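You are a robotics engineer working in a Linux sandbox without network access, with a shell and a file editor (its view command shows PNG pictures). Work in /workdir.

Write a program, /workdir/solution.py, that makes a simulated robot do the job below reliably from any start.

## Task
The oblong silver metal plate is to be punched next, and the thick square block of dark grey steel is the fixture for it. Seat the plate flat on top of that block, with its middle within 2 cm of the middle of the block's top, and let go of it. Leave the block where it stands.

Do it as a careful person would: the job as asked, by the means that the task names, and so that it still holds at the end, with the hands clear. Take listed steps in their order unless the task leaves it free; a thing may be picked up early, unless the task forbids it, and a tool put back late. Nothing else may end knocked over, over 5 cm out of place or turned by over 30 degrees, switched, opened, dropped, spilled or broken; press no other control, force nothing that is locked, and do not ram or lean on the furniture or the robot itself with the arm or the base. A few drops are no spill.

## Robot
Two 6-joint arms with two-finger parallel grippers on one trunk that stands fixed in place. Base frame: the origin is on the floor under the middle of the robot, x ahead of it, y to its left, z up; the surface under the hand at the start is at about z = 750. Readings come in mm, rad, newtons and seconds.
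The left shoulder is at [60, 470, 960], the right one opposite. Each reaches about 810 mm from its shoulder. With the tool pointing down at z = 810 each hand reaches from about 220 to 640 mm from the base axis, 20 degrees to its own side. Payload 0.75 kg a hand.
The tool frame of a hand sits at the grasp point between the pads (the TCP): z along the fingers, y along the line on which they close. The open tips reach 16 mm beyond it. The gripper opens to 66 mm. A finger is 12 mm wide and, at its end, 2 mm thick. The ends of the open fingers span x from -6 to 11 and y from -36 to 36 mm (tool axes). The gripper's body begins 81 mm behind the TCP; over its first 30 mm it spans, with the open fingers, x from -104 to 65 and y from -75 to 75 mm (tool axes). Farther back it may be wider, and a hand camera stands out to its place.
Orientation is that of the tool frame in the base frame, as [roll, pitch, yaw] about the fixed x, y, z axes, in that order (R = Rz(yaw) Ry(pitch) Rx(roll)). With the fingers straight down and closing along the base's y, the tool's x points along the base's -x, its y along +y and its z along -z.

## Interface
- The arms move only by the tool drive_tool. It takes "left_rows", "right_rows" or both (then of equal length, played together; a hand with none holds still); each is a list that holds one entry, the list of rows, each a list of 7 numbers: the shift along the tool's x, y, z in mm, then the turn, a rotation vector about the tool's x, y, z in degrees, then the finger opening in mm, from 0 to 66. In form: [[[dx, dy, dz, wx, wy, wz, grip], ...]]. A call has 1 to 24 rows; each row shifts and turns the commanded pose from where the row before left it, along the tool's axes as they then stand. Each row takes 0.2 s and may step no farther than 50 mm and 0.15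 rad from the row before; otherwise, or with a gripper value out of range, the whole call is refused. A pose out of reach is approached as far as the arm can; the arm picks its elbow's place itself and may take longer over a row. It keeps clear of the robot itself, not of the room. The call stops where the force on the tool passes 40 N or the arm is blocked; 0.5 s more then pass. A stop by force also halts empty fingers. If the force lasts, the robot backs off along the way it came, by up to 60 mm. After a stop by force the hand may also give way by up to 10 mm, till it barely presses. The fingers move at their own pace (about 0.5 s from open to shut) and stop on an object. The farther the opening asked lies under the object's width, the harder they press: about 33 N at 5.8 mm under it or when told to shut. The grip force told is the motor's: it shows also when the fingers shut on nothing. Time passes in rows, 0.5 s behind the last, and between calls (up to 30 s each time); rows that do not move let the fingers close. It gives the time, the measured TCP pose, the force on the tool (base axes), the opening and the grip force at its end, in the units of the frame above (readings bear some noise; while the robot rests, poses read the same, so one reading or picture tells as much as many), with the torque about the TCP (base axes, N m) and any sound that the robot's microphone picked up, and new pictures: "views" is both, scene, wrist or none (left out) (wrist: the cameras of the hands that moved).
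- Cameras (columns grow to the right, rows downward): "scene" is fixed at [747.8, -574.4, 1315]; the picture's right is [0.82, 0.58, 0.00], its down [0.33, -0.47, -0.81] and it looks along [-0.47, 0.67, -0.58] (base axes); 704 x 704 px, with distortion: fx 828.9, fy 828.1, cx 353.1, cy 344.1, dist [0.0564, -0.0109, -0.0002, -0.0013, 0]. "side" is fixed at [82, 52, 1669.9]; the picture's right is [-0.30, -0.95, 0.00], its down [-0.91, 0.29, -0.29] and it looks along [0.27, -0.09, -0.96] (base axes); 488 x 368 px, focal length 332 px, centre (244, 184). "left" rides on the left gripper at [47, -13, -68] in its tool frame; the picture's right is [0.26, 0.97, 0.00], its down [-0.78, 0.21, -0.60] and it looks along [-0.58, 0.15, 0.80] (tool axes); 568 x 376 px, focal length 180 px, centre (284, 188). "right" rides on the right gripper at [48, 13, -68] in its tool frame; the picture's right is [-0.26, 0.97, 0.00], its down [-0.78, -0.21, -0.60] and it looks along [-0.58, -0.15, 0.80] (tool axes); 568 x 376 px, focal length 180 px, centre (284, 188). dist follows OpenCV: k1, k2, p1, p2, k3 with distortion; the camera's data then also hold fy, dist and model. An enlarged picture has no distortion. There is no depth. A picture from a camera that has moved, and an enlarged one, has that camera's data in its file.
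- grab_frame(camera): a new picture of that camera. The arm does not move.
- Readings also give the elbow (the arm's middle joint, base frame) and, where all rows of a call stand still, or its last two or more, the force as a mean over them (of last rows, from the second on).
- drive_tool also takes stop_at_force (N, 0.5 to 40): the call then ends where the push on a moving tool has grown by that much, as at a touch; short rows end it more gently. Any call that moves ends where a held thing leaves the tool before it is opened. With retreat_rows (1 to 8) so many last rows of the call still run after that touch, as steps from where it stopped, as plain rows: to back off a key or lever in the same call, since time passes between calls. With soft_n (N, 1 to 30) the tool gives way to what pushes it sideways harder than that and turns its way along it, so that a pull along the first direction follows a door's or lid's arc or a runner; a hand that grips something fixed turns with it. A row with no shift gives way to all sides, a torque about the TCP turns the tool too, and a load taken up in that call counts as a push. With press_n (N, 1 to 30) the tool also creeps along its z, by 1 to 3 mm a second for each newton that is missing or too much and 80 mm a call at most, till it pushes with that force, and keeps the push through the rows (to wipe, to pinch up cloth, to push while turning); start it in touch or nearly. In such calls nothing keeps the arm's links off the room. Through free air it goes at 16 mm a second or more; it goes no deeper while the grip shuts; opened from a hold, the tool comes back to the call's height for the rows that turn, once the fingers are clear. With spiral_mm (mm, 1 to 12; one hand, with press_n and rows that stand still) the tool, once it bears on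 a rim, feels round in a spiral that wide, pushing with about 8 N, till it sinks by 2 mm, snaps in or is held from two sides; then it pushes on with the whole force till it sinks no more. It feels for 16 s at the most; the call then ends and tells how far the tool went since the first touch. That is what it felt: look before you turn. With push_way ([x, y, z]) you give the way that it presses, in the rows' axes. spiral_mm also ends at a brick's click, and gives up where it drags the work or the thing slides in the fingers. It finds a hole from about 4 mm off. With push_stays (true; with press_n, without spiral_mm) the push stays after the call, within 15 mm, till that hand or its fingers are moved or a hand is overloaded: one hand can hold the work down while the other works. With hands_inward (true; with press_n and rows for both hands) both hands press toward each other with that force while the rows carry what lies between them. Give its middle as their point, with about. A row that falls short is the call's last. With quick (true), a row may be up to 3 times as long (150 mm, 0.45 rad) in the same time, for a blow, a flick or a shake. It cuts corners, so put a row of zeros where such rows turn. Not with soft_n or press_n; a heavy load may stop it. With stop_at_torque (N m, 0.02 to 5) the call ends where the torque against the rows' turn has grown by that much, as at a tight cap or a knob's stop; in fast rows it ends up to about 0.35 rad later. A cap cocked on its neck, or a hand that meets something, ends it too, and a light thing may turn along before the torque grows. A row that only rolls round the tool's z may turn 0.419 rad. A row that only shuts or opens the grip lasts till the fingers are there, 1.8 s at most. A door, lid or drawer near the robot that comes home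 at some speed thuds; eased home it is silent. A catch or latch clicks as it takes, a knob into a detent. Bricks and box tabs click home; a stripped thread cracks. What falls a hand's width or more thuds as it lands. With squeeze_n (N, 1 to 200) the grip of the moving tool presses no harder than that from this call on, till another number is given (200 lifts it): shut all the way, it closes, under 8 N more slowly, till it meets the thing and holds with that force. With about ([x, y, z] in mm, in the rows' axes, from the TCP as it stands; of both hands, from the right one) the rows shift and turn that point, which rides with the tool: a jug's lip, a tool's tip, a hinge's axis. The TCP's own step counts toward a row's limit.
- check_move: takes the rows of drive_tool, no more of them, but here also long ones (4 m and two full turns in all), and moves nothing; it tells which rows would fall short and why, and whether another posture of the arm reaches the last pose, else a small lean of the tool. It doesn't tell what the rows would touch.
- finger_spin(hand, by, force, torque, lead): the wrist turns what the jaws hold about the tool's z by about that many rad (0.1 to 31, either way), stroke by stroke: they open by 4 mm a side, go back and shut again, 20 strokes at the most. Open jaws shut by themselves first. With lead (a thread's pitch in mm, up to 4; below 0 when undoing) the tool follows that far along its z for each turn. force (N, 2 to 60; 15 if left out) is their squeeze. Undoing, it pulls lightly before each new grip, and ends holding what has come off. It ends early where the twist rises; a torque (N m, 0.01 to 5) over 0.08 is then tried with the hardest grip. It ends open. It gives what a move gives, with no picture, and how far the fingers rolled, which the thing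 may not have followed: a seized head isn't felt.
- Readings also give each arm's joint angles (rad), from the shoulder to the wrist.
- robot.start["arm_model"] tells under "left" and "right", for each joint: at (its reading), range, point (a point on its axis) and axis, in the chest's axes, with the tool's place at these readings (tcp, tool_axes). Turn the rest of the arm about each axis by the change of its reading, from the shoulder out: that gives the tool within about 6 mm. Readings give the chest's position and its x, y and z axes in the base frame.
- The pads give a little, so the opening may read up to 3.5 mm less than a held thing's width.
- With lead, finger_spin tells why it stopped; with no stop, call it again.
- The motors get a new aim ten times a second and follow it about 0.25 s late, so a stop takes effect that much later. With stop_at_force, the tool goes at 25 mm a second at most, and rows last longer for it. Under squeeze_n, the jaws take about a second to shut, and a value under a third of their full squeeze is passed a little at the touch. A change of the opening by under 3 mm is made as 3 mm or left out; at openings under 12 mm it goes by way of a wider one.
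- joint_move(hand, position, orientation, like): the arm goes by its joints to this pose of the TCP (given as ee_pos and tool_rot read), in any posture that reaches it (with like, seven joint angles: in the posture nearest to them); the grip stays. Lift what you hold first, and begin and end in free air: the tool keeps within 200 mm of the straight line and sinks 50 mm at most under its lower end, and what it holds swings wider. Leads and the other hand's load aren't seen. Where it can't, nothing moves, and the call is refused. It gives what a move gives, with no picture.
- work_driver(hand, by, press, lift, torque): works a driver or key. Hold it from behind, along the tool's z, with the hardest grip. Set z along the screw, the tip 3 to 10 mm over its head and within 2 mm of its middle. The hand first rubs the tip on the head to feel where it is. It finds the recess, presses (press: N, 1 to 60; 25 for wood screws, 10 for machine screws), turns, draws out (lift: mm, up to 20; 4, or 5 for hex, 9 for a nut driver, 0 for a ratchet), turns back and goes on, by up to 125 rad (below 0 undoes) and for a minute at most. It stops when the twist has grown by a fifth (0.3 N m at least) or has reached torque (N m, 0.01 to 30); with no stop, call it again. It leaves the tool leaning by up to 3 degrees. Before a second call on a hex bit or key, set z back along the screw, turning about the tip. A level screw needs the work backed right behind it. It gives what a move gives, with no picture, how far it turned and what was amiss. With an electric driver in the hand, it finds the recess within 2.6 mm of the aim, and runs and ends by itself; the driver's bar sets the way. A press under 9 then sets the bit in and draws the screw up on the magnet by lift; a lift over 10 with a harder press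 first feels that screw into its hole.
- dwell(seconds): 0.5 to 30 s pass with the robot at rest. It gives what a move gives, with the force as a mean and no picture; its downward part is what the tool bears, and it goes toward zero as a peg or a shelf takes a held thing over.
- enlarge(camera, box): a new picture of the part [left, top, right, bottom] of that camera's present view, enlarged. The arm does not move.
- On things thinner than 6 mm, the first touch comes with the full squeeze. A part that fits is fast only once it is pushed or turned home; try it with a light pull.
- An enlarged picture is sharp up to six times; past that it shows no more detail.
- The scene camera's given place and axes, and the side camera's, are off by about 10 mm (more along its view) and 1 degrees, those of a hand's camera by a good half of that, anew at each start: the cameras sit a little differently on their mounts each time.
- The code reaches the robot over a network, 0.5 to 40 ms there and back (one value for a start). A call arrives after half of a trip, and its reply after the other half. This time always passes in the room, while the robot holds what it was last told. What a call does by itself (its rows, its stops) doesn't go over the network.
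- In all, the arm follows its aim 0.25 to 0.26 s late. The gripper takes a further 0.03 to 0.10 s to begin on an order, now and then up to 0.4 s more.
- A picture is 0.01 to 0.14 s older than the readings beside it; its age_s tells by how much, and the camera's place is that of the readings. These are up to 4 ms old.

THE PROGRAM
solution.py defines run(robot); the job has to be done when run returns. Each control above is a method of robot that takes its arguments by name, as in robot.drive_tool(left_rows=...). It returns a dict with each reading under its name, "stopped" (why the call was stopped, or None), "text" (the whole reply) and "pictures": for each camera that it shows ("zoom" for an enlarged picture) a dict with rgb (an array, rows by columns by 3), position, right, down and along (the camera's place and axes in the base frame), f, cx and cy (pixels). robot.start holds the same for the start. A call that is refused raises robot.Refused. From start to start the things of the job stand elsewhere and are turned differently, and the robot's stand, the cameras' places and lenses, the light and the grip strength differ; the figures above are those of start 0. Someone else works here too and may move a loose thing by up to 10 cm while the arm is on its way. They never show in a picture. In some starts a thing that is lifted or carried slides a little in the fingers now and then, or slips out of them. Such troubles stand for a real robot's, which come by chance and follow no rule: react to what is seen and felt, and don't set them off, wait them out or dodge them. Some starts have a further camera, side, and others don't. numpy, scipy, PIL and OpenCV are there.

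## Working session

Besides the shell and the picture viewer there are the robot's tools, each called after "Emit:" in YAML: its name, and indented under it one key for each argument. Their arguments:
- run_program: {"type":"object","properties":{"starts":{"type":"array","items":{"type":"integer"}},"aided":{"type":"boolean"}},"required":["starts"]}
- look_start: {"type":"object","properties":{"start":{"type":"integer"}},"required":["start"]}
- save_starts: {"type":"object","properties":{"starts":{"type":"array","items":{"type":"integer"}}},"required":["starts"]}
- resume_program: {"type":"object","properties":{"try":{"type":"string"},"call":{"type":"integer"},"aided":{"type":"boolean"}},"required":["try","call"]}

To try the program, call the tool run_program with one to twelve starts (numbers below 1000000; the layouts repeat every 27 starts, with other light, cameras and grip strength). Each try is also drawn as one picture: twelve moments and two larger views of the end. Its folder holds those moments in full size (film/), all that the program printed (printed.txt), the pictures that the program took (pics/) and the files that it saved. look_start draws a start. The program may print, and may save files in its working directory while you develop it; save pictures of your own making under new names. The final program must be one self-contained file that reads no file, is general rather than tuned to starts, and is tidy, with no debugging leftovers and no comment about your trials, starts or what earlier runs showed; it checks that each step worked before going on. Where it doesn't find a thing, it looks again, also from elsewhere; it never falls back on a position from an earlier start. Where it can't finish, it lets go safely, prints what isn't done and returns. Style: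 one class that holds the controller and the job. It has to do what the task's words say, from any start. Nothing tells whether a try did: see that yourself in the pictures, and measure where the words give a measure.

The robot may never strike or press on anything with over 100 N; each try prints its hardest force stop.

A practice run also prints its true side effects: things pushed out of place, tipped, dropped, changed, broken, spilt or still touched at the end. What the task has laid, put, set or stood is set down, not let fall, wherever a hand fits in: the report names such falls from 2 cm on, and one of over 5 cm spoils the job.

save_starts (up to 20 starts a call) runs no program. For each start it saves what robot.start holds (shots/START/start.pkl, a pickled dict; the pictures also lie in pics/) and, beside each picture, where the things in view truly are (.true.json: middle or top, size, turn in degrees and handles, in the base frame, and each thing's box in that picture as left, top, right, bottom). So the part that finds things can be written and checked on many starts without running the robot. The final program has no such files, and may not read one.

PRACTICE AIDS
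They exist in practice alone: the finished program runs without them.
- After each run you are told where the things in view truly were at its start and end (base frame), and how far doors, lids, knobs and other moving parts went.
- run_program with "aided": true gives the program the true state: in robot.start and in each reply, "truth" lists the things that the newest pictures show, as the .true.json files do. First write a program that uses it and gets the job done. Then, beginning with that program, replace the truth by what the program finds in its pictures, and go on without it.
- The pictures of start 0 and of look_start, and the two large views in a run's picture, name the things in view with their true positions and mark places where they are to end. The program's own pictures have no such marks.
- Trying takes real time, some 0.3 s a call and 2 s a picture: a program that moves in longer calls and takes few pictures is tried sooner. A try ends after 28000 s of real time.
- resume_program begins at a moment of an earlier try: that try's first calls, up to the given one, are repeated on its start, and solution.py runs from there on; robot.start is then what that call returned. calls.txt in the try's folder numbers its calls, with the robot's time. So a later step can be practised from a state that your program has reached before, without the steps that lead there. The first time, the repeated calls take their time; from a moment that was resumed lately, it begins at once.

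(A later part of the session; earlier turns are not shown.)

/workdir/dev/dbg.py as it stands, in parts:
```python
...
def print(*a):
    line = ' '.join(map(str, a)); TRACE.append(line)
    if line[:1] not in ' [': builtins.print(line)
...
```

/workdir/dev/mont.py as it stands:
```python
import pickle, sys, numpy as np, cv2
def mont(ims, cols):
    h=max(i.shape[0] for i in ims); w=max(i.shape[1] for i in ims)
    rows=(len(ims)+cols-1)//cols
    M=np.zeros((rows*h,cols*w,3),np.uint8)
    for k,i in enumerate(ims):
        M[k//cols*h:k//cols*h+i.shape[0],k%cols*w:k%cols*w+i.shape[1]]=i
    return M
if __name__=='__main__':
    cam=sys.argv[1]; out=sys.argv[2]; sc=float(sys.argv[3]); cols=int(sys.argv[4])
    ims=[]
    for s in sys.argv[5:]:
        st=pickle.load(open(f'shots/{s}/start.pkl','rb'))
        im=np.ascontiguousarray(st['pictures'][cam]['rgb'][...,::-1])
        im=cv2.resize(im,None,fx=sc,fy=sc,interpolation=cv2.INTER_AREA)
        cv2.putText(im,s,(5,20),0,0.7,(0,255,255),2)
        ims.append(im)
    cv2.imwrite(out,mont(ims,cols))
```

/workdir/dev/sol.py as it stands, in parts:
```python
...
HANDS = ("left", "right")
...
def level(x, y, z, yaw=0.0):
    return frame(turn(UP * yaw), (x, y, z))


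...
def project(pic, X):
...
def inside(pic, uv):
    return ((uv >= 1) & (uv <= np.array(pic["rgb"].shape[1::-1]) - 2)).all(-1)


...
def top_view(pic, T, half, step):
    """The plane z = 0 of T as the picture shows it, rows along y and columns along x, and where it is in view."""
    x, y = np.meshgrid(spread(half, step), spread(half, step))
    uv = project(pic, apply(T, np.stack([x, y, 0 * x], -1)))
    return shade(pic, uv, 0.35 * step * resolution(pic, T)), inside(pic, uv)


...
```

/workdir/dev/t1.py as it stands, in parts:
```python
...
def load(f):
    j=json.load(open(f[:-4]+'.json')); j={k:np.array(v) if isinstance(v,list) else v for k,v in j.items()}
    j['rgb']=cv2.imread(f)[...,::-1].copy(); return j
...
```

```bash
cd /workdir; cat runs/011_start17/trace.txt | cut -c1-240; cat dev/showlog.py
```

```text
[0 0s] == locate plate right
  see#2 scene plate P [497.6 348.2 756.7] [-172.2    0.9    0.2] TRUE [482.0, 343.0, 753.0] -172.0 0 B [252.0, 151.0] -56.0
[2 0s] == locate block right
  see#4 scene block B [269.6 158.  773.8] [33.7 -0.7 -0.7] TRUE [482.0, 343.0, 753.0] -172.0 0 B [252.0, 151.0] -56.0
  move [ 395. -470. 1001.] lean 0 miss [-3.8 -1.  -0.4] [ 1.4 -0.5  0.2] lag [ 16 -10 -25 -25   5  23] F [5.0, 0.7, -4.7]
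[6 11s] == inspect block left
  move [260. 172. 895.] lean 10 miss [ 3.7  1.1 -1.4] [ 0.5 -0.1 -0. ] lag [ 10  -2   4   6 -12   0] F [-6.5, 10.5, 0.1]
  see#9 left block B [258.4 157.5 766.5] [29.9 -2.  -0.5] TRUE [482.0, 343.0, 753.0] -172.0 0 B [252.0, 151.0] -56.0
[9 14s] == inspect plate left
  move [481. 346. 880.] lean 10 miss [-1.8  2.3 -1.8] [ 0.4  0.4 -0.3] lag [ 0  6 -8 -1 -3  9] F [-13.3, 4.1, -0.1]
  see#12 left plate P [481.  352.4 751.4] [-175.7    0.7   -2.1] TRUE [482.0, 343.0, 753.0] -172.0 0 B [252.0, 151.0] -56.0
  fingers [ 6.8  4.6 -0.2] 0.55 singles [6.8 4.8 0.6] 0.41 [ 7.   4.6 -1. ] 0.69 [6.6 4.6 0. ] 0.57
[12 18s] == pick left
  grip 56 56.1 0.1
  move [476. 353. 813.] lean 8 miss [ 0.2 -0.2 -1.7] [-0.   0.3 -0.1] lag [ -1   1   0   2 -10  -2] F [-11.6, 1.9, 3.3]
  see#15 left plate P [484.9 346.  750.5] [-176.1    0.7   -1.2] TRUE [482.0, 343.0, 753.0] -172.0 0 B [252.0, 151.0] -56.0
  move [480. 340. 778.] lean 9 miss [-1.5  0.1 -0.4] [ 0.2  0.4 -0.1] lag [  0   6  -3   9 -15 -10] F [-12.0, 4.0, 5.2]
  see#17 left plate P [485.1 344.8 751.1] [-176.2    0.8   -1. ] TRUE [482.0, 343.0, 753.0] -172.0 0 B [252.0, 151.0] -56.0
  creep 4 False left [0.  0.7 1. ] [-0.1 -0.3  0. ] lag [ 0  0  1  4 -5 -7] F [-12.8, 3.3, 3.6]
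  creep 5 True left [-0.3 -0.9 -6.3] [0.3 0.1 0.3] lag [  3  15   7   0 -25   7] F [-5.7, 3.3, 19.9]
  grip 0 39.4 26.7
  see#29 left plate P [502.5 340.6 791.2] [-175.9    5.8    0.4] tip [-4.4 -0.6 -2.1] TRUE [499.0, 340.0, 793.0] -172.0 5 B [252.0, 151.0] -56.0
[29 36s] == carry left
  move [251. 157. 810.] lean 5 miss [1.5 1.9 0.6] [ 0.6 -0.4 -0. ] lag [  1 -26   8  15 -16  -9] F [7.7, -12.0, -5.4]
  see#31 left block B [267.3 155.  745.8] [-62.1   1.6  -2.5] rel [-18.7  -8.2  49. ] [2.5 3.8 5.3] tip [-4.6 -0.7 -1.8] TRUE [250.0, 165.0, 796.0] -146.0 6 B [252.0, 151.0] -56.0
[31 40s] == lower left
  move [265. 152. 778.] lean 4 miss [ 2.8 -1.   8.9] [-0.6 -1.2  0.3] lag [ -2  34 -10  20  -6 -22] F [-10.8, 13.2, 20.8]
  see#33 left block P [267.7 158.9 771.8] [-152.    -0.7    0.6] tip [-4.4 -0.7 -1.6] TRUE [265.0, 156.0, 773.0] -148.0 3 B [252.0, 151.0] -56.0
Setback: the block is not seen where it was.
[34 43s] == set_aside left
  move [345.   9. 811.] lean 4 miss [ 0.1  3.7 -7.5] [ 0.9 -0.1 -0. ] lag [  2  -3 -13   7   8   0] F [-11.1, 18.9, 1.8]
  move [345.   9. 783.] lean 4 miss [-1.1  2.1 -5.5] [0.7 0.2 0.1] lag [  1  -3   8   8 -11  -9] F [1.4, -2.4, 4.2]
  creep 12 True left [  0.8   0.4 -19.5] [0.3 0.4 0. ] lag [  0  18   8  13 -11  -7] F [-2.4, 3.8, 15.7]
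  grip 56 54.9 0.1
[53 65s] == inspect block left
  move [258. 162. 896.] lean 10 miss [ 0.7  0.9 -0.1] [-0.2 -0.2  0. ] lag [  0 -24   2   5   0  -3] F [6.1, -11.9, -2.2]
  see#57 left block B [259.3 156.5 765.2] [30.  -2.  -1.9] TRUE [347.0, 4.0, 752.0] 4.0 0 B [252.0, 151.0] -56.0
[57 73s] == inspect plate left
  move [336.  10. 881.] lean 10 miss [-0.9  0.9 -5.9] [ 0.9  0.  -0.2] lag [-1 -4 -3 13 -1 -7] F [-9.1, 14.8, -0.8]
  see#60 left plate NONE at [513.3 -88.8 755. ] TRUE [347.0, 4.0, 752.0] 4.0 0 B [252.0, 151.0] -56.0
  see#61 left plate NONE at [481.7 -81.3 755. ] TRUE [347.0, 4.0, 752.0] 4.0 0 B [252.0, 151.0] -56.0
  see#62 left plate NONE at [466.6 -75.2 755. ] TRUE [347.0, 4.0, 752.0] 4.0 0 B [252.0, 151.0] -56.0
  see#63 left plate NONE at [497.8 -83.  755. ] TRUE [347.0, 4.0, 752.0] 4.0 0 B [252.0, 151.0] -56.0
  see#64 left plate NONE at [199.8  -8.4 755. ] TRUE [347.0, 4.0, 752.0] 4.0 0 B [252.0, 151.0] -56.0
  see#65 left plate P [354.    6.7 749.6] [ 0.5 -2.4  0.7] TRUE [347.0, 4.0, 752.0] 4.0 0 B [252.0, 151.0] -56.0
  fingers [ 6.8  4.8 -0.4] 0.65 singles [ 7.   4.6 -1. ] 0.69 [6.6 4.6 0. ] 0.57 [ 6.8  4.8 -0.8] 0.71 [ 6.8  4.8 -0.4] 0.65
[65 76s] == pick left
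  grip 56 56.1 0.0
  move [347.   9. 811.] lean 10 miss [-0.   2.4 -6.6] [ 1.  -0.2  0.2] lag [-4 -4  4 11 -5 -7] F [2.1, -5.0, 4.7]
  see#68 left plate P [350.4   5.8 750.5] [ 0.1 -2.   0.8] TRUE [347.0, 4.0, 752.0] 4.0 0 B [252.0, 151.0] -56.0
  move [345.   0. 778.] lean 9 miss [-1.8  3.3 -7.2] [ 0.9 -0.2  0. ] lag [ -1  -1 -14  17  -1 -14] F [-8.8, 15.8, 4.7]
  see#70 left plate P [349.6   5.1 751. ] [ 0.  -2.   0.8] TRUE [347.0, 4.0, 752.0] 4.0 0 B [252.0, 151.0] -56.0
  creep 1 False left [-0.7  0.6 -0.9] [-0.1  0.1  0.4] lag [-3 -6 -4 12 -4 -6] F [-5.8, 8.2, 4.0]
  creep 6 True left [-0.8 -1.2 -6.7] [-0.   0.1  0.1] lag [  1   3  11  11 -24   1] F [-7.7, 12.3, 13.5]
  grip 0 39.4 26.9
  see#80 left plate P [356.6  -5.2 781.2] [-1.1 -3.9 -1.9] tip [-2.7 -0.5 -1.9] TRUE [354.0, -6.0, 782.0] 2.0 3 B [252.0, 151.0] -56.0
[80 91s] == carry left
  move [252. 155. 808.] lean 6 miss [ 1.4  3.3 -1. ] [ 0.3 -0.4 -0.1] lag [  6 -26  -1   9  -3   0] F [7.4, -11.9, -6.0]
  see#82 left block B [255.  153.4 766.5] [-60.7  -0.2   2.5] rel [-13.3   7.7  25.6] [0.5 4.5 0.1] tip [-2.7 -0.5 -1.8] TRUE [251.0, 166.0, 793.0] 34.0 4 B [252.0, 151.0] -56.0
[82 94s] == lower left
  move [251. 148. 798.] lean 5 miss [-0.1  4.7 -4.2] [0.7 0.2 0.1] lag [  6   0 -12   9   4   3] F [-5.1, 12.1, 2.4]
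  see#84 left block P [250.9 162.3 778.9] [29.4 -2.6  6.4] tip [-2.7 -0.5 -1.8] TRUE [248.0, 160.0, 779.0] 34.0 7 B [252.0, 151.0] -56.0
Setback: the block is not seen where it was.
[85 96s] == set_aside left
  move [375.  -9. 812.] lean 4 miss [-0.9  2.  -9. ] [1.1 0.4 0.1] lag [ -3 -12   3   9  -5  -8] F [-15.5, 21.5, 0.7]
  move [375.  -9. 784.] lean 4 miss [-0.4  1.4 -6.7] [ 0.6 -0.   0.1] lag [-3 -6 10 11 -6 -8] F [3.3, -5.5, 4.6]
  creep 9 True left [ -0.7  -1.3 -20.1] [ 0.5  0.3 -0.1] lag [ 4 10  4  7  0 -6] F [0.6, 2.4, 8.9]
  grip 56 55.5 0.1
[100 113s] == inspect block left
  move [246. 160. 896.] lean 10 miss [-0.7  0.4 -0. ] [ 0.3 -0.7  0.1] lag [ -7 -25   3  15  -5 -18] F [8.5, -11.5, -0.2]
  see#103 left block B [259.8 155.7 767. ] [29.8 -2.  -0.7] TRUE [376.0, -3.0, 752.0] 3.0 0 B [252.0, 151.0] -56.0
[103 116s] == inspect plate left
  move [376.  20. 879.] lean 15 miss [-2.7  5.3 -6.8] [0.8 0.2 0. ] lag [ -2  12 -34  10  14  -5] F [-13.4, 15.0, -1.0]
  see#106 left plate NONE at [521.9 -86.9 755. ] TRUE [376.0, -3.0, 752.0] 3.0 0 B [252.0, 151.0] -56.0
  see#107 left plate NONE at [382.8   4.5 755. ] TRUE [376.0, -3.0, 752.0] 3.0 0 B [252.0, 151.0] -56.0
  see#108 left plate NONE at [ 317.9 -122.8  755. ] TRUE [376.0, -3.0, 752.0] 3.0 0 B [252.0, 151.0] -56.0
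  see#109 left plate NONE at [509.3 -71.2 755. ] TRUE [376.0, -3.0, 752.0] 3.0 0 B [252.0, 151.0] -56.0
  see#110 left plate NONE at [201.4   1.6 755. ] TRUE [376.0, -3.0, 752.0] 3.0 0 B [252.0, 151.0] -56.0
  see#111 left plate NONE at [240.1 -45.6 755. ] TRUE [376.0, -3.0, 752.0] 3.0 0 B [252.0, 151.0] -56.0
  see#112 left plate P [381.9   0.4 748.2] [ 0.1 -2.2  1. ] TRUE [376.0, -3.0, 752.0] 3.0 0 B [252.0, 151.0] -56.0
  fingers [ 6.8  4.8 -0.8] 0.69 singles [ 6.8  4.8 -0.8] 0.71 [ 6.8  4.8 -0.4] 0.65 [ 6.8  4.8 -1. ] 0.72 [ 6.8  4.8 -0.8] 0.69
[112 119s] == pick left
  grip 56 56.1 0.0
  move [375.   2. 809.] lean 9 miss [ 1.5  4.2 -6.3] [ 1.  -0.2  0.2] lag [  4   0 -12  11  -2  -4] F [-10.4, 15.5, 3.9]
  see#115 left plate NONE at [381.9   0.4 748.2] TRUE [316.0, -24.0, 752.0] 2.0 0 B [252.0, 151.0] -56.0
Setback: the plate is not seen where it was.
[116 126s] == inspect block left
  move [251. 162. 895.] lean 10 miss [-0.2  0.9 -1.2] [ 0.1 -0.6 -0.1] lag [ -3 -25  -1  10   2  -7] F [8.2, -12.1, -1.5]
  see#119 left block B [259.5 155.9 766.9] [29.8 -1.9 -0.7] TRUE [303.0, -28.0, 752.0] 1.0 0 B [252.0, 151.0] -56.0
[119 130s] == inspect plate left
  move [377.  21. 879.] lean 15 miss [-1.7  4.1 -6. ] [1.  0.1 0. ] lag [ -3   6 -20  15   5 -10] F [-9.8, 11.6, 1.1]
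  see#122 left plate P [306.7 -21.2 745.3] [-2.2 -2.1  1.1] TRUE [303.0, -28.0, 752.0] 1.0 0 B [252.0, 151.0] -56.0
  fingers [ 6.8  4.8 -0.8] 0.7 singles [ 6.8  4.8 -1. ] 0.72 [ 6.8  4.8 -0.8] 0.69 [ 6.8  4.6 -1.2] 0.72 [ 6.8  4.8 -0.8] 0.69
[122 133s] == pick left
  grip 56 56.1 0.1
  move [300. -19. 807.] lean 9 miss [ 2.5  2.4 -4.3] [ 0.8 -0.2  0.2] lag [  5  -3   0   8 -12  -2] F [-6.3, 12.1, 4.3]
  see#125 left plate P [307.3 -27.5 750.7] [-2.5 -2.1  0.7] TRUE [303.0, -28.0, 752.0] 1.0 0 B [252.0, 151.0] -56.0
  move [301. -33. 777.] lean 10 miss [-0.1  2.9 -5.6] [ 1.2 -0.   0. ] lag [  1  -4   0  16 -17 -11] F [-7.6, 16.4, 3.4]
  see#127 left plate P [306.6 -27.7 751.1] [-2.5 -2.1  0.6] TRUE [303.0, -28.0, 752.0] 1.0 0 B [252.0, 151.0] -56.0
  creep 2 False left [-1.1 -0.4 -0.9] [-0.1  0.1  0.2] lag [  0  -4   4  15 -11 -10] F [-1.5, 2.6, 4.8]
  creep 5 True left [-1.4  0.8 -7.1] [ 0.4 -0.1 -0.2] lag [-3  9  1  1 -5 -4] F [-8.0, 12.3, 11.3]
  grip 0 39.4 27.3
  see#137 left plate P [311.9 -37.2 780.1] [-2.5 -4.4 -1.7] tip [-3.1 -0.4 -1.4] TRUE [309.0, -38.0, 781.0] 1.0 3 B [252.0, 151.0] -56.0
[137 148s] == carry left
  move [253. 155. 810.] lean 5 miss [ 0.2 -0.3 -3. ] [ 0.3 -0.5 -0.1] lag [ -7 -36   6  13   2 -12] F [6.3, -11.4, -6.2]
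  see#139 left block B [255.3 153.2 765.7] [-60.4  -0.2   4. ] rel [-9.9  5.4 26.2] [ 0.   5.7 -1.4] tip [-3.1 -0.4 -1.3] TRUE [250.0, 161.0, 793.0] 34.0 5 B [252.0, 151.0] -56.0
[139 151s] == lower left
  move [250. 148. 797.] lean 6 miss [ 0.3  2.7 -4.5] [0.5 0.  0.1] lag [ 4 -3 -8  3 -2 -2] F [-4.6, 9.5, 4.1]
  see#141 left block B [255.3 152.9 767.2] [-60.5  -0.8   1.8] rel [-8.3  0.1 10.9] [0.4 6.9 2.3] tip [-3.1 -0.4 -1.3] TRUE [248.0, 158.0, 778.0] 34.0 7 B [252.0, 151.0] -56.0
  creep 3 False left [0.4 0.3 0. ] [-0.5  1.2 -0.1] lag [ -6  -3  -7  23  -4 -26] F [-5.0, 6.0, 3.1]
  see#145 left block P [252.3 154.9 777.7] [29.5 -3.   4.9] tip [-3.1 -0.4 -1.3] TRUE [249.0, 153.0, 778.0] 34.0 5 B [252.0, 151.0] -56.0
Setback: the block is not seen where it was.
[146 156s] == set_aside left
  move [335.  -8. 812.] lean 4 miss [-1.4  3.7 -9.1] [ 1.   0.3 -0. ] lag [ -2  -4 -14   8   6  -4] F [-12.6, 19.2, 0.9]
  move [335.  -8. 784.] lean 4 miss [ -0.6   3.9 -10. ] [1.  0.2 0.1] lag [-1 -8  2  9 -4 -5] F [2.8, -4.1, 3.1]
  creep 14 True left [ -1.4  -1.3 -19.9] [ 0.6  0.5 -0. ] lag [ 3 28  2 13 12 -2] F [2.1, 0.1, 15.9]
  grip 56 55.5 0.0
[166 176s] == inspect block left
  move [246. 159. 895.] lean 10 miss [ 1.4  3.1 -0.5] [ 0.2 -0.7 -0.1] lag [  0 -22  -4  10   1   2] F [7.2, -12.1, -1.2]
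  see#169 left block B [259.8 156.  766.8] [29.9 -2.  -0.7] TRUE [337.0, -3.0, 752.0] 4.0 0 B [252.0, 151.0] -56.0
[169 179s] == inspect plate left
  move [336.   8. 880.] lean 10 miss [ 0.3  1.2 -9.6] [ 0.7 -0.   0.3] lag [ -3  -7 -12  11  15 -11] F [-11.5, 16.1, -1.5]
  see#172 left plate NONE at [514.4 -88.  755. ] TRUE [337.0, -3.0, 752.0] 4.0 0 B [252.0, 151.0] -56.0
  see#173 left plate NONE at [466.  -73.7 755. ] TRUE [337.0, -3.0, 752.0] 4.0 0 B [252.0, 151.0] -56.0
  see#174 left plate NONE at [196.6  -3.7 755. ] TRUE [337.0, -3.0, 752.0] 4.0 0 B [252.0, 151.0] -56.0
  see#175 left plate NONE at [486.6 -83.8 755. ] TRUE [337.0, -3.0, 752.0] 4.0 0 B [252.0, 151.0] -56.0
  see#176 left plate NONE at [193.3 -56.  755. ] TRUE [337.0, -3.0, 752.0] 4.0 0 B [252.0, 151.0] -56.0
  see#177 left plate P [343.4   0.1 749.1] [ 0.3 -2.3  0.7] TRUE [337.0, -3.0, 752.0] 4.0 0 B [252.0, 151.0] -56.0
  fingers [ 6.8  4.8 -0.8] 0.69 singles [ 6.8  4.6 -1.2] 0.72 [ 6.8  4.8 -0.8] 0.69 [ 6.8  4.6 -1.2] 0.72 [ 6.8  4.8 -0.6] 0.66
[177 182s] == pick left
  grip 56 56.1 0.0
  move [336.   2. 810.] lean 10 miss [-0.   2.6 -5.5] [ 0.8 -0.4  0.1] lag [-1  1 -2 12  0 -7] F [3.0, -3.4, 5.0]
  see#180 left plate P [340.6  -1.7 750.7] [-0.  -2.1  0.8] TRUE [337.0, -3.0, 752.0] 4.0 0 B [252.0, 151.0] -56.0
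  move [335.  -7. 777.] lean 9 miss [-1.7  4.5 -7.3] [ 1.  -0.1  0. ] lag [  0   0 -16  18  -3 -13] F [-8.8, 15.2, 4.9]
  see#182 left plate P [339.5  -2.2 751.2] [-0.1 -2.   0.7] TRUE [337.0, -3.0, 752.0] 4.0 0 B [252.0, 151.0] -56.0
  creep 2 False left [-0.4  0.4 -0.6] [0.3 0.2 0.2] lag [ -1   0 -15  12   4  -9] F [-3.0, 5.7, 4.0]
  creep 5 True left [-2.1 -0.5 -7.1] [0.4 0.2 0.1] lag [-6  6 -2 11 -4 -6] F [-1.7, 0.4, 10.4]
  grip 0 39.4 26.5
  see#192 left plate P [345.2 -10.7 781. ] [-0.  -4.1 -1.7] tip [-2.5 -0.4 -1.4] TRUE [342.0, -11.0, 782.0] 4.0 3 B [252.0, 151.0] -56.0
[192 196s] == carry left
  move [253. 154. 810.] lean 6 miss [-0.4  2.6 -1.9] [ 0.1 -0.5  0. ] lag [ -1 -26  -6  13   6 -12] F [7.8, -11.2, -5.6]
  see#194 left block B [273.6 146.3 746.4] [-64.2  -8.   -3.3] rel [-20.2 -12.6  49.4] [ 5.2 12.8  6.7] tip [-2.6 -0.4 -1.3] TRUE [250.0, 164.0, 794.0] 34.0 5 B [252.0, 151.0] -56.0
[194 199s] == lower left
  move [270. 146. 778.] lean 13 miss [ 1.1 -3.6  9.4] [-0.8 -0.9  0.1] lag [ -9  33   6  21  -8 -27] F [-4.2, 1.2, 26.1]
  see#196 left block P [271.8 149.9 771.8] [25.2  2.2 -1.7] tip [-2.6 -0.4 -1.5] TRUE [271.0, 148.0, 774.0] 30.0 4 B [252.0, 151.0] -56.0
Setback: the block is not seen where it was.
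[197 203s] == set_aside left
  move [335.  -8. 812.] lean 6 miss [-2.1  4.4 -8.3] [ 1.  -0.3  0.2] lag [ -3   4 -26  14  15 -19] F [-10.0, 19.9, 0.8]
  move [335.  -8. 784.] lean 6 miss [-0.7  4.2 -8.1] [ 1.2  0.1 -0.1] lag [ -3  -4 -10  16  -6  -8] F [-9.8, 17.3, 3.9]
  creep 11 True left [ -2.4  -2.2 -20. ] [ 0.7  0.4 -0.3] lag [ -2  14  -1  13   3 -12] F [4.9, -7.6, 12.7]
  grip 56 55.2 0.1
[214 220s] == inspect block left
  move [265. 153. 895.] lean 10 miss [ 1.2  2.2 -0.2] [ 0.2 -0.7  0.2] lag [ -2 -24   0  12  -2  -7] F [7.2, -12.0, 0.2]
  see#217 left block B [260.2 157.3 766. ] [30.1 -2.3 -0.7] TRUE [337.0, -4.0, 752.0] 4.0 0 B [252.0, 151.0] -56.0
[217 223s] == inspect plate left
  move [337.   7. 880.] lean 10 miss [-1.9  3.9 -7.7] [0.9 0.  0.1] lag [ -1   5 -26  14  13 -11] F [-10.8, 18.0, -0.7]
  see#220 left plate NONE at [512.6 -84.3 755. ] TRUE [337.0, -4.0, 752.0] 4.0 0 B [252.0, 151.0] -56.0
  see#221 left plate NONE at [201.1  -2.6 755. ] TRUE [337.0, -4.0, 752.0] 4.0 0 B [252.0, 151.0] -56.0
  see#222 left plate NONE at [466.1 -72.1 755. ] TRUE [337.0, -4.0, 752.0] 4.0 0 B [252.0, 151.0] -56.0
  see#223 left plate NONE at [191.5 -55.9 755. ] TRUE [337.0, -4.0, 752.0] 4.0 0 B [252.0, 151.0] -56.0
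  see#224 left plate NONE at [ 175.5 -103.6  755. ] TRUE [337.0, -4.0, 752.0] 4.0 0 B [252.0, 151.0] -56.0
  see#225 left plate NONE at [487.3 -82.  755. ] TRUE [337.0, -4.0, 752.0] 4.0 0 B [252.0, 151.0] -56.0
  see#226 left plate P [344.2  -0.9 749.3] [ 0.2 -2.4  0.8] TRUE [337.0, -4.0, 752.0] 4.0 0 B [252.0, 151.0] -56.0
  fingers [ 6.8  4.8 -0.8] 0.69 singles [ 6.8  4.6 -1.2] 0.72 [ 6.8  4.8 -0.6] 0.66 [ 6.8  4.6 -1. ] 0.71 [ 6.8  4.8 -0.6] 0.66
[226 226s] == pick left
  grip 56 56.1 0.0
  move [337.   1. 810.] lean 10 miss [ 2.2  1.6 -5.6] [ 0.6 -0.1  0.1] lag [ 4 -6 12  4 -7  1] F [3.4, -3.1, 6.0]
  see#229 left plate P [341.6  -2.  750.8] [-0.1 -2.1  0.8] TRUE [337.0, -4.0, 752.0] 4.0 0 B [252.0, 151.0] -56.0
  move [336.  -7. 778.] lean 9 miss [-1.5  2.5 -6.5] [ 0.9  0.1 -0.2] lag [ 0 -3 -7 13 -7 -7] F [-8.3, 15.3, 4.8]
  see#231 left plate P [340.6  -2.9 750.8] [-0.2 -2.   0.7] TRUE [337.0, -4.0, 752.0] 4.0 0 B [252.0, 151.0] -56.0
  creep 1 False left [-0.3 -0.  -1.3] [-0.1  0.1  0.1] lag [-1 -5 -2 10 -5 -5] F [-5.6, 9.9, 4.8]
  creep 7 True left [-1.5 -0.4 -7.3] [0.4 0.2 0.1] lag [-5 12  2 14 -3 -9] F [-0.9, 2.3, 12.4]
  grip 0 39.4 27.1
  see#242 left plate P [344.3 -10.9 781.8] [-0.5 -4.1 -1.4] tip [-2.6 -0.4 -1.4] TRUE [341.0, -12.0, 783.0] 3.0 3 B [252.0, 151.0] -56.0
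[242 242s] == carry left
  move [253. 156. 809.] lean 6 miss [-0.4  2.9 -1.1] [ 0.4 -0.7  0. ] lag [ -4 -25  -4  21  -1 -21] F [7.8, -11.7, -5.9]
  see#244 left block B [255.5 153.5 767.2] [-60.8  -0.4   1.8] rel [-13.4   6.3  26.3] [1.  5.8 1.5] tip [-2.6 -0.4 -1.3] TRUE [250.0, 166.0, 794.0] 34.0 6 B [252.0, 151.0] -56.0
[244 245s] == lower left
  move [251. 148. 799.] lean 5 miss [-0.9  2.5 -3.5] [ 0.3 -0.3  0. ] lag [ -1   3 -14  18   4 -18] F [-5.7, 10.7, 2.6]
  see#246 left block B [255.2 153.  767.1] [-60.8  -0.3   1.5] rel [-8.6  0.1 13.3] [-0.   6.   0.6] tip [-2.6 -0.4 -1.4] TRUE [248.0, 158.0, 781.0] 33.0 6 B [252.0, 151.0] -56.0
  creep 4 False left [ 0.3 -0.4  0.6] [0.1 0.4 0.2] lag [ -3  -2 -11  22  -4 -17] F [-6.3, 9.5, 5.1]
  see#251 left block P [253.2 156.1 776.9] [29.  -1.8  5.3] tip [-2.7 -0.4 -1.3] TRUE [250.0, 154.0, 778.0] 33.0 6 B [252.0, 151.0] -56.0
Setback: the block is not seen where it was.
[252 252s] == set_aside left
  move [335.  -9. 812.] lean 4 miss [-0.7  3.5 -6.6] [ 0.8 -0.1  0.3] lag [ -3   2 -17  13   9 -13] F [-12.3, 21.1, 0.8]
  move [335.  -9. 784.] lean 4 miss [-0.3  3.3 -6.4] [1.  0.  0.3] lag [ -3  -3   4  14  -9 -14] F [0.6, -3.1, 3.9]
  creep 11 True left [ -1.5  -0.8 -19.8] [ 0.5  0.4 -0.2] lag [-7 19 -2 14  4 -8] F [-11.5, 16.2, 13.3]
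  grip 56 54.9 0.0
[269 269s] == inspect block left
  move [246. 160. 895.] lean 10 miss [ 1.1  1.7 -2. ] [ 0.1 -0.8 -0.1] lag [ -4 -26  -4  12   8  -5] F [5.4, -12.9, -2.1]
  see#272 left block B [259.6 155.8 767.1] [29.8 -2.  -0.6] TRUE [336.0, -3.0, 752.0] 4.0 0 B [252.0, 151.0] -56.0
[272 272s] == inspect plate left
  move [336.   8. 880.] lean 10 miss [-3.9  4.6 -7. ] [ 0.8  0.2 -0.1] lag [ -6  11 -33   9  14  -7] F [-11.6, 16.7, -1.8]
  see#275 left plate NONE at [513.9 -88.2 755. ] TRUE [336.0, -3.0, 752.0] 4.0 0 B [252.0, 151.0] -56.0
  see#276 left plate NONE at [462.7 -71.2 755. ] TRUE [336.0, -3.0, 752.0] 4.0 0 B [252.0, 151.0] -56.0
  see#277 left plate NONE at [202.8  -9.3 755. ] TRUE [336.0, -3.0, 752.0] 4.0 0 B [252.0, 151.0] -56.0
  see#278 left plate NONE at [198.  -41.7 755. ] TRUE [336.0, -3.0, 752.0] 4.0 0 B [252.0, 151.0] -56.0
  see#279 left plate NONE at [495.4 -79.2 755. ] TRUE [336.0, -3.0, 752.0] 4.0 0 B [252.0, 151.0] -56.0
  see#280 left plate NONE at [ 503.4 -116.2  755. ] TRUE [336.0, -3.0, 752.0] 4.0 0 B [252.0, 151.0] -56.0
  see#281 left plate P [342.7  -0.1 749.4] [ 0.5 -2.3  0.7] TRUE [336.0, -3.0, 752.0] 4.0 0 B [252.0, 151.0] -56.0
  fingers [ 6.8  4.8 -0.8] 0.68 singles [ 6.8  4.6 -1. ] 0.71 [ 6.8  4.8 -0.6] 0.66 [ 6.8  4.6 -1.2] 0.72 [ 6.8  4.8 -0.6] 0.65
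[281 275s] == pick left
  grip 56 56.1 0.1
  move [335.   2. 810.] lean 10 miss [ 0.6  3.4 -7.2] [1.1 0.1 0.3] lag [  3  -6   7   7 -11  -5] F [0.5, 1.3, 5.0]
  see#284 left plate P [339.8  -1.5 750.7] [ 0.2 -2.1  0.8] TRUE [336.0, -3.0, 752.0] 4.0 0 B [252.0, 151.0] -56.0
  move [334.  -7. 777.] lean 9 miss [-1.6  3.  -6.9] [ 1.   0.2 -0.1] lag [ 0 -3 -9 12 -7 -9] F [-8.0, 14.2, 5.0]
  see#286 left plate P [338.9  -2.5 751. ] [ 0.1 -2.1  0.7] TRUE [336.0, -3.0, 752.0] 4.0 0 B [252.0, 151.0] -56.0
  creep 2 False left [-1.7 -0.5 -1.6] [0.5 0.5 0. ] lag [ -3   1 -11  16   8 -13] F [3.5, -7.3, 4.3]
  creep 6 True left [-0.3  0.6 -7. ] [ 0.3 -0.1  0.4] lag [ -3  15  -8   3 -11  -1] F [-14.0, 19.5, 15.2]
Setback: the arm was stopped: stopped in row 1 (left hand): the force on the tool passed its limit at 40 N (the readings are from after the stop); the commanded pose is now the measured one.
[297 292s] == inspect block left
  move [250. 162. 895.] lean 10 miss [-0.4  0.5  6.2] [-0.3 -0.3 -0.6] lag [ -2 -10   8  -4 -18  13] F [7.8, -11.8, -0.6]
  see#300 left block B [259.9 156.2 766.3] [29.7 -1.3 -1. ] TRUE [341.0, -17.0, 752.0] 2.0 0 B [252.0, 151.0] -56.0
[300 295s] == inspect plate left
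  move [334.   8. 880.] lean 10 miss [-4.5  0.4  3.4] [ 0.3  0.5 -0.7] lag [ -6  14  -5  -2 -14   4] F [-11.7, 16.6, -1.5]
  see#303 left plate NONE at [477.9 -90.6 755. ] TRUE [341.0, -17.0, 752.0] 2.0 0 B [252.0, 151.0] -56.0
  see#304 left plate NONE at [ 511.  -100.4  755. ] TRUE [341.0, -17.0, 752.0] 2.0 0 B [252.0, 151.0] -56.0
  see#305 left plate NONE at [202.3  -4.4 755. ] TRUE [341.0, -17.0, 752.0] 2.0 0 B [252.0, 151.0] -56.0
  see#306 left plate P [347.5 -14.2 749.2] [-0.8 -2.3  0.8] TRUE [341.0, -17.0, 752.0] 2.0 0 B [252.0, 151.0] -56.0
  fingers [ 6.8  4.8 -0.8] 0.67 singles [ 6.8  4.6 -1.2] 0.72 [ 6.8  4.8 -0.6] 0.65 [ 6.8  4.6 -1. ] 0.72 [ 6.8  5.  -0.2] 0.60
[306 298s] == pick left
  grip 56 56.1 0.1
  move [340. -12. 810.] lean 10 miss [-3.2  1.1  3.1] [ 0.4  0.1 -0.7] lag [ -2  17 -10  -3 -17  11] F [-9.3, 16.9, 2.9]
  see#309 left plate P [345.2 -15.3 750.6] [-1.1 -2.1  0.8] TRUE [341.0, -17.0, 752.0] 2.0 0 B [252.0, 151.0] -56.0
  move [339. -21. 777.] lean 9 miss [-4.1  0.9  1.7] [ 0.2  0.5 -0.5] lag [ -1  15 -13  -3 -14  13] F [-9.1, 17.6, 4.2]
  see#311 left plate P [344.2 -15.7 751. ] [-1.2 -2.1  0.8] TRUE [341.0, -17.0, 752.0] 2.0 0 B [252.0, 151.0] -56.0
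  creep 7 False left [-0.8  0.6  0.7] [-0.1 -0.   0.4] lag [ -7   7   6  -4 -22  11] F [-2.3, 3.3, 3.4]
  creep 5 True left [-0.9 -0.6 -7.2] [ 0.3  0.3 -0.1] lag [ -8  23   3   0 -14   4] F [0.3, -0.7, 9.6]
  grip 0 39.4 26.9
  see#326 left plate P [346.5 -25.5 789.6] [-2.2 -3.4 -2.1] tip [-3.4 -0.4 -1.5] TRUE [343.0, -26.0, 791.0] 1.0 3 B [252.0, 151.0] -56.0
[326 317s] == carry left
  move [253. 156. 810.] lean 6 miss [ 0.5 -2.7  4.4] [-0.3  0.  -1. ] lag [ -2 -21  16 -11 -19  27] F [6.6, -12.7, -5.7]
  see#328 left block P [254.5 161.6 798.9] [28.7 -1.3  4.7] tip [-3.4 -0.4 -1.3] TRUE [251.0, 159.0, 800.0] 33.0 5 B [252.0, 151.0] -56.0
  see#330 left block NONE at [389.9 276.2 770. ] tip [-3.4 -0.4 -1.3] TRUE [251.0, 159.0, 800.0] 33.0 5 B [252.0, 151.0] -56.0
  see#331 left block NONE at [439.9 222.2 770. ] tip [-3.4 -0.4 -1.3] TRUE [251.0, 159.0, 800.0] 33.0 5 B [252.0, 151.0] -56.0
  see#332 left block NONE at [439.3 176.6 770. ] tip [-3.4 -0.4 -1.3] TRUE [251.0, 159.0, 800.0] 33.0 5 B [252.0, 151.0] -56.0
  see#333 left block NONE at [266.2 -23.5 770. ] tip [-3.4 -0.4 -1.3] TRUE [251.0, 159.0, 800.0] 33.0 5 B [252.0, 151.0] -56.0
  see#334 left block NONE at [164.4  24.7 770. ] tip [-3.4 -0.4 -1.3] TRUE [251.0, 159.0, 800.0] 33.0 5 B [252.0, 151.0] -56.0
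  see#335 left block B [255.9 153.6 766.5] [29.4 -3.2 -0.1] rel [ 4.7  7.8 32.1] [-0.7  1.8  4.7] tip [-3.5 -0.5 -1.3] TRUE [251.0, 159.0, 800.0] 33.0 5 B [252.0, 151.0] -56.0
  move [253. 158. 810.] lean 2 miss [-1.5  0.6  4.7] [-0.1  0.3 -0.7] lag [ -1  21  -7  -3 -11  12] F [-8.5, 9.6, -0.1]
  see#337 left block B [257.  146.9 767. ] [-150.8    0.3   -0.3] rel [-8.5 -9.4 33.5] [-0.4  8.7  0.3] tip [-3.4 -0.4 -1.4] TRUE [255.0, 163.0, 801.0] -57.0 8 B [252.0, 151.0] -56.0
[337 326s] == lower left
  move [253. 150. 799.] lean 4 miss [-0.7  0.4  3.5] [ 0.2  0.1 -0.7] lag [ -3  15  -2   5 -21   6] F [-7.1, 10.0, 3.0]
  see#339 left block B [256.8 147.7 767.4] [-151.     1.4   -0.6] rel [-4.8 -1.5 19.7] [-0.6  4.9  0.1] tip [-3.4 -0.4 -1.4] TRUE [256.0, 155.0, 788.0] -57.0 5 B [252.0, 151.0] -56.0
  creep 7 False left [ 0.2 -0.2 -0.3] [ 0.2 -0.  -0.2] lag [  4  25   0   0 -15  11] F [2.6, -0.8, 5.0]
  see#347 left block B [256.5 147.5 767.4] [-150.3    1.3    0.5] rel [-2.7 -1.3 10.9] [-0.7  5.8 -0.8] tip [-3.4 -0.4 -1.4] TRUE [254.0, 154.0, 779.0] -57.0 6 B [252.0, 151.0] -56.0
  creep 2 False left [-0.7  0.3  0.7] [-0.5 -0.4  0.2] lag [  2  23   1   1 -16  14] F [3.0, -2.9, 5.0]
  see#350 left block B [256.7 147.3 767.3] [-150.7    1.5   -0.3] rel [-1.8 -2.   8.4] [0.2 5.7 0.3] tip [-3.4 -0.4 -1.3] TRUE [253.0, 154.0, 777.0] -56.0 6 B [252.0, 151.0] -56.0
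  creep 8 True left [-0.2 -1.8 -3.5] [0.6 0.2 0.2] lag [  3  41   2  -3 -18  19] F [-1.2, 2.7, 16.3]
  creep 7 True left [ 0.2 -0.8 -3.4] [ 0.1  0.2 -0.2] lag [ 13  54   8  22 -10   7] F [4.5, 7.7, 17.4]
  see#366 left block B [256.6 146.9 767.8] [-150.7    1.5   -0.3] rel [ 0.3 -1.1  3.5] [-0.3 -0.3  0.1] tip [-3.2 -0.5 -1.2] TRUE [252.0, 152.0, 772.0] -57.0 1 B [252.0, 151.0] -56.0
  grip 52 51.8 0.0
[368 348s] == work_home left
  move [253. 141. 829.] lean 10 miss [ 0.  -0.2  7.3] [-0.3 -0.2 -1.1] lag [  3  -8   8  -9 -21  28] F [4.6, -7.9, -5.8]
  see#371 left block B [255.2 155.7 766.9] [-59.5  -0.5   1.8] rel [-0.9 -0.2  2.8] [-0.   3.7 -0.3] TRUE [249.0, 153.0, 771.0] -55.0 4 B [250.0, 152.0] -55.0
  grip 0 0.0 20.8
  move [249. 153. 796.] lean 11 miss [ 0.7 -1.7  5.9] [-0.3  0.  -1. ] lag [  0  21  14 -18 -24  36] F [0.8, -3.7, 5.8]
  creep 9 True left [ -1.1  -0.6 -11.3] [ 0.8  0.3 -0.2] lag [  8  47  -2 -11 -18  32] F [-3.3, 8.8, 22.6]
  press 4 [-4.2, 11.1, 23.9]
Setback: the arm was stopped: stopped in row 1 (left hand): the force on the tool passed its limit at 40 N (the readings are from after the stop); the commanded pose is now the measured one.
[384 365s] == withdraw left
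  move [ 402.  465. 1000.] lean 0 miss [-0.8  3.6 -3.8] [-1.   0.5 -0.1] lag [ 19   1 -10 -15   5  23] F [-13.4, -1.6, -5.8]
Not done: the plate is not seated flat in the block.
calls 388 time 372.7
import sys,pickle,cv2,numpy as np,glob
sys.path.insert(0,'/workdir/dev')
from mont import mont
ims=[]
for a in sys.argv[1:]:
    run,tags=a.split(':'); log=pickle.load(open(glob.glob(f'runs/{run}/log.pkl')[0],'rb'))
    for l in log:
        if l['tag'] in tags.split(','):
            im=np.ascontiguousarray(l['pic']['rgb'][...,::-1])
            if im.shape[0]>400: im=cv2.resize(im,(376,376),interpolation=cv2.INTER_AREA)
            im=cv2.resize(im,None,fx=.8,fy=.8,interpolation=cv2.INTER_AREA)
            cv2.putText(im,run[4:]+' '+l['tag'],(5,16),0,0.6,(0,255,255),2); ims.append(im)
cv2.imwrite('dev/m1.png',mont(ims,3))
```

```bash
cd /workdir; python3 - <<'E'
import pickle
for r in ['011_start17','011_start8','011_start13','011_start22']:
    log=pickle.load(open(f'runs/{r}/log.pkl','rb'))
    print(r,[(l['tag'],l['cam'][0],[round(x) for x in l['truth']['oblong blank backup plate']['centre'][:2]]) for l in log if l.get('grab')])
E
python3 dev/showlog.py 011_start17:34,59,65,105,121 011_start8:60 ; cat dev/mont.py; cat dev/t13.py
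```

```text
011_start17 [('1', 's', [482, 343]), ('3', 's', [482, 343]), ('8', 'l', [482, 343]), ('11', 'l', [482, 343]), ('35', 's', [272, 148]), ('56', 'l', [347, 4]), ('59', 'l', [347, 4]), ('86', 's', [252, 154]), ('102', 'l', [376, -3]), ('105', 'l', [376, -3]), ('118', 'l', [303, -28]), ('121', 'l', [303, -28]), ('147', 's', [254, 146]), ('168', 'l', [337, -3]), ('171', 'l', [337, -3]), ('198', 's', [278, 142]), ('216', 'l', [337, -4]), ('219', 'l', [337, -4]), ('253', 's', [256, 148]), ('271', 'l', [336, -3]), ('274', 'l', [336, -3]), ('299', 'l', [341, -17]), ('302', 'l', [341, -17]), ('329', 'l', [251, 159])]
011_start8 [('1', 's', [583, -48]), ('3', 's', [583, -48]), ('7', 'r', [583, -48]), ('10', 'r', [583, -48]), ('33', 's', [591, -43]), ('57', 'l', [277, 10]), ('60', 'l', [277, 10]), ('69', 'l', [223, 2]), ('72', 'l', [223, 2]), ('85', 'l', [223, 2]), ('88', 'l', [223, 2]), ('97', 'l', [223, 2]), ('100', 'l', [223, 2]), ('109', 'l', [223, 2]), ('112', 'l', [223, 2]), ('121', 'l', [223, 2]), ('124', 'l', [223, 2]), ('133', 'l', [223, 2]), ('136', 'l', [223, 2])]
011_start13 [('1', 's', [583, -98]), ('4', 's', [583, -98]), ('8', 'r', [583, -98]), ('31', 's', [596, -96]), ('35', 'r', [597, -97]), ('60', 's', [610, -94]), ('66', 'l', [487, -68]), ('69', 'l', [487, -68]), ('119', 's', [350, 140]), ('138', 'l', [298, 19]), ('141', 'l', [298, 19]), ('166', 'l', [326, 68]), ('171', 'l', [326, 68]), ('181', 'l', [251, 117])]
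011_start22 [('1', 's', [633, -148]), ('4', 's', [633, -148]), ('8', 'r', [633, -148]), ('11', 'r', [633, -148]), ('37', 'r', [643, -146]), ('40', 'r', [643, -146]), ('65', 'r', [651, -143]), ('68', 'r', [651, -143])]
import pickle, sys, numpy as np, cv2
def mont(ims, cols):
    h=max(i.shape[0] for i in ims); w=max(i.shape[1] for i in ims)
    rows=(len(ims)+cols-1)//cols
    M=np.zeros((rows*h,cols*w,3),np.uint8)
    for k,i in enumerate(ims):
        M[k//cols*h:k//cols*h+i.shape[0],k%cols*w:k%cols*w+i.shape[1]]=i
    return M
if __name__=='__main__':
    cam=sys.argv[1]; out=sys.argv[2]; sc=float(sys.argv[3]); cols=int(sys.argv[4])
    ims=[]
    for s in sys.argv[5:]:
        st=pickle.load(open(f'shots/{s}/start.pkl','rb'))
        im=np.ascontiguousarray(st['pictures'][cam]['rgb'][...,::-1])
        im=cv2.resize(im,None,fx=sc,fy=sc,interpolation=cv2.INTER_AREA)
        cv2.putText(im,s,(5,20),0,0.7,(0,255,255),2)
        ims.append(im)
    cv2.imwrite(out,mont(ims,cols))
import pickle,json,glob,time,sys
exec(open('dev/sol.py').read()+open('dev/cls.py').read())
np.set_printoptions(precision=1, suppress=True, linewidth=200)
class R: pass
for s in range(0,40):
    r=R(); r.start=pickle.load(open(f'shots/{s}/start.pkl','rb'))
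    th={t['name']:t for t in json.load(open(f'shots/{s}/pics/000_scene.true.json'))['things']}
    c=PlateSeater(r); line=f'{s:2d}'; t=time.time()
    for cam in ('scene','side'):
      for thing,name in (('plate','oblong blank backup plate'),('block','steel punching block')):
        heights, rate = ([TABLE + 5], rate_plate) if thing == "plate" else ([TABLE + BLOCK_HIGH, TABLE], rate_block)
        spots=find_squares(r.start['pictures'][cam],(450,0),620,heights,rate,1.5)
        near=list(islice((T for T in spots if T[0, 3] > PLINTH_FRONT - 20 and min(c.distance(h, T) for h in HANDS) < 760),8))
        d=[np.linalg.norm(T[:2,3]-th[name]['centre'][:2]) for T in near]; k=int(np.argmin(d))
        line+=f' | {k} {d[k]:3.0f}'
    line+=f' t {time.time()-t:.1f}'; t=time.time()
    for h in HANDS:
        sh,sc=find_fingers(c.arms[h].shots); line+=f' {sh} {sc:.2f}'
    print(line,f'{time.time()-t:.1f}',flush=True)
```

View /workdir/dev/m1.png

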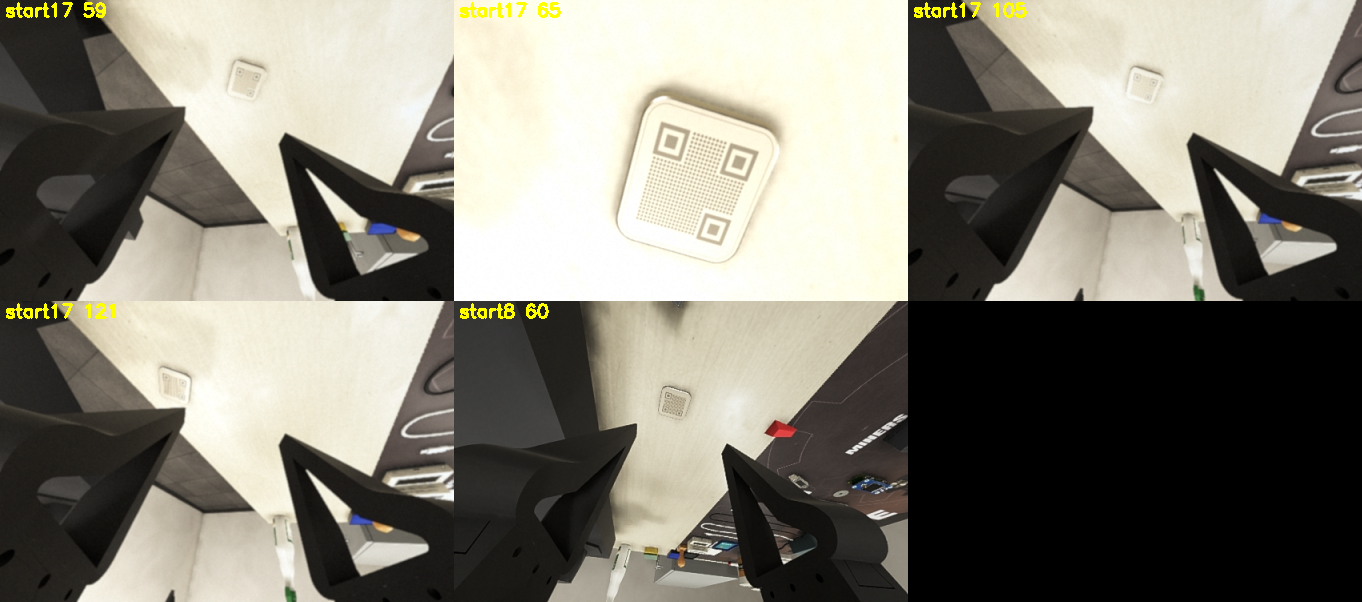

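```bash
cd /workdir; cat > dev/t20.py <<'E'
import pickle,json,glob,time,sys
exec(open('dev/sol.py').read()+open('dev/cls.py').read())
np.set_printoptions(precision=2, suppress=True, linewidth=200)
cases=[]
for r in ['011_start17','011_start8','011_start13','011_start22','011_start1','011_start26']:
    last=None
    for l in pickle.load(open(f'runs/{r}/log.pkl','rb')):
        if not l.get('grab'): continue
        t=l['truth']['oblong blank backup plate']; c=np.array(t['centre'],float)
        if c[2]>775: continue
        uv=project(l['pic'],c)
        if not inside(l['pic'],uv): continue
        if l['cam'] in HANDS and np.linalg.norm(l['tool'][:2,3]-c[:2])>120: continue
        key=(l['cam'],*np.round(c[:2]/10))
        if key==last: continue
        last=key
        cases.append((r[9:]+'#'+l['tag'],l['cam'],l['pic'],c))
for s in range(0,40,2):
    st=pickle.load(open(f'shots/{s}/start.pkl','rb'))
    th={t['name']:t for t in json.load(open(f'shots/{s}/pics/000_scene.true.json'))['things']}
    for cam in ('scene','side'):
        if cam in st['pictures']: cases.append((f's{s}',cam,st['pictures'][cam],np.array(th['oblong blank backup plate']['centre'],float)))
pickle.dump(cases,open('dev/platecases.pkl','wb')); print(len(cases))
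ims=[]
from mont import mont
for name,cam,pic,c in cases[:44]:
    v,_=top_view(pic,level(*c[:2],c[2]+2),50,0.7)
    im=cv2.cvtColor(np.clip(np.exp(v)-15,0,255).astype(np.uint8),cv2.COLOR_GRAY2BGR); cv2.putText(im,name+cam[:2],(2,12),0,0.45,(0,0,255),1); ims.append(im)
cv2.imwrite('dev/m1.png',mont(ims,9))
E
cd /workdir && PYTHONPATH=dev python3 dev/t20.py
```

```text
Traceback (most recent call last):
  File "/workdir/dev/t20.py", line 2, in <module>
    exec(open('dev/sol.py').read()+open('dev/cls.py').read())
    ~~~~^^^^^^^^^^^^^^^^^^^^^^^^^^^^^^^^^^^^^^^^^^^^^^^^^^^^^
  File "<string>", line 10, in <module>
ModuleNotFoundError: No module named 'cv2'
```

View /workdir/dev/m1.png

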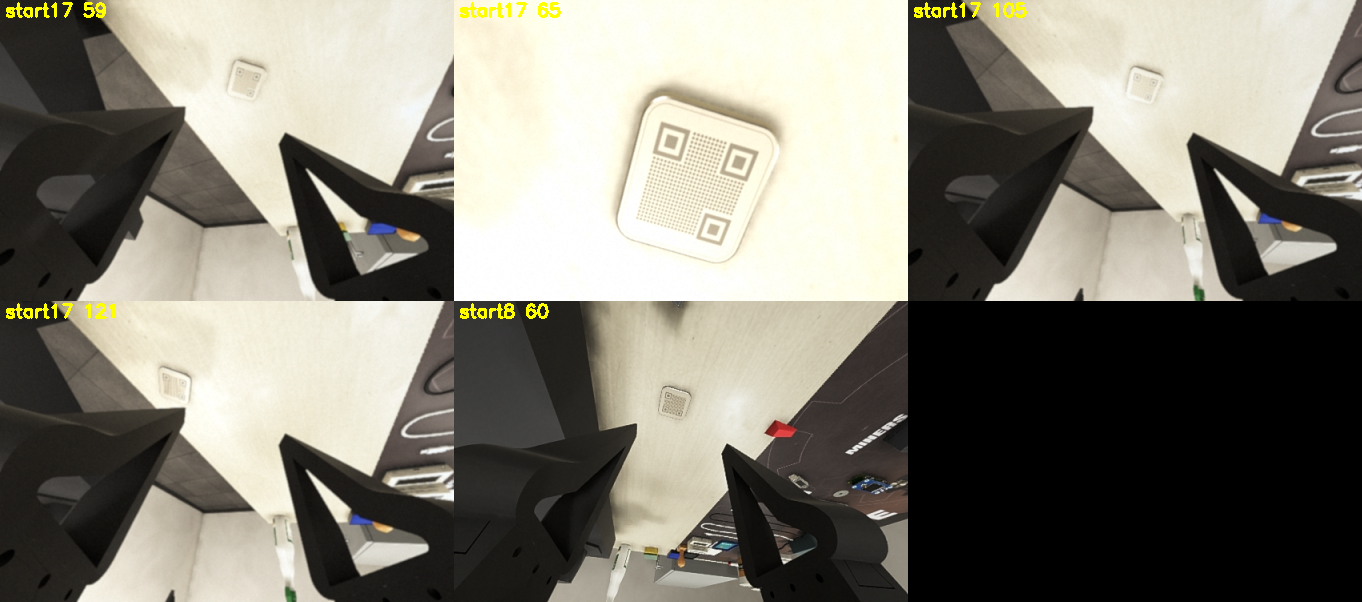

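```bash
cd /workdir && python3 dev/t20.py
```

```text
67
```

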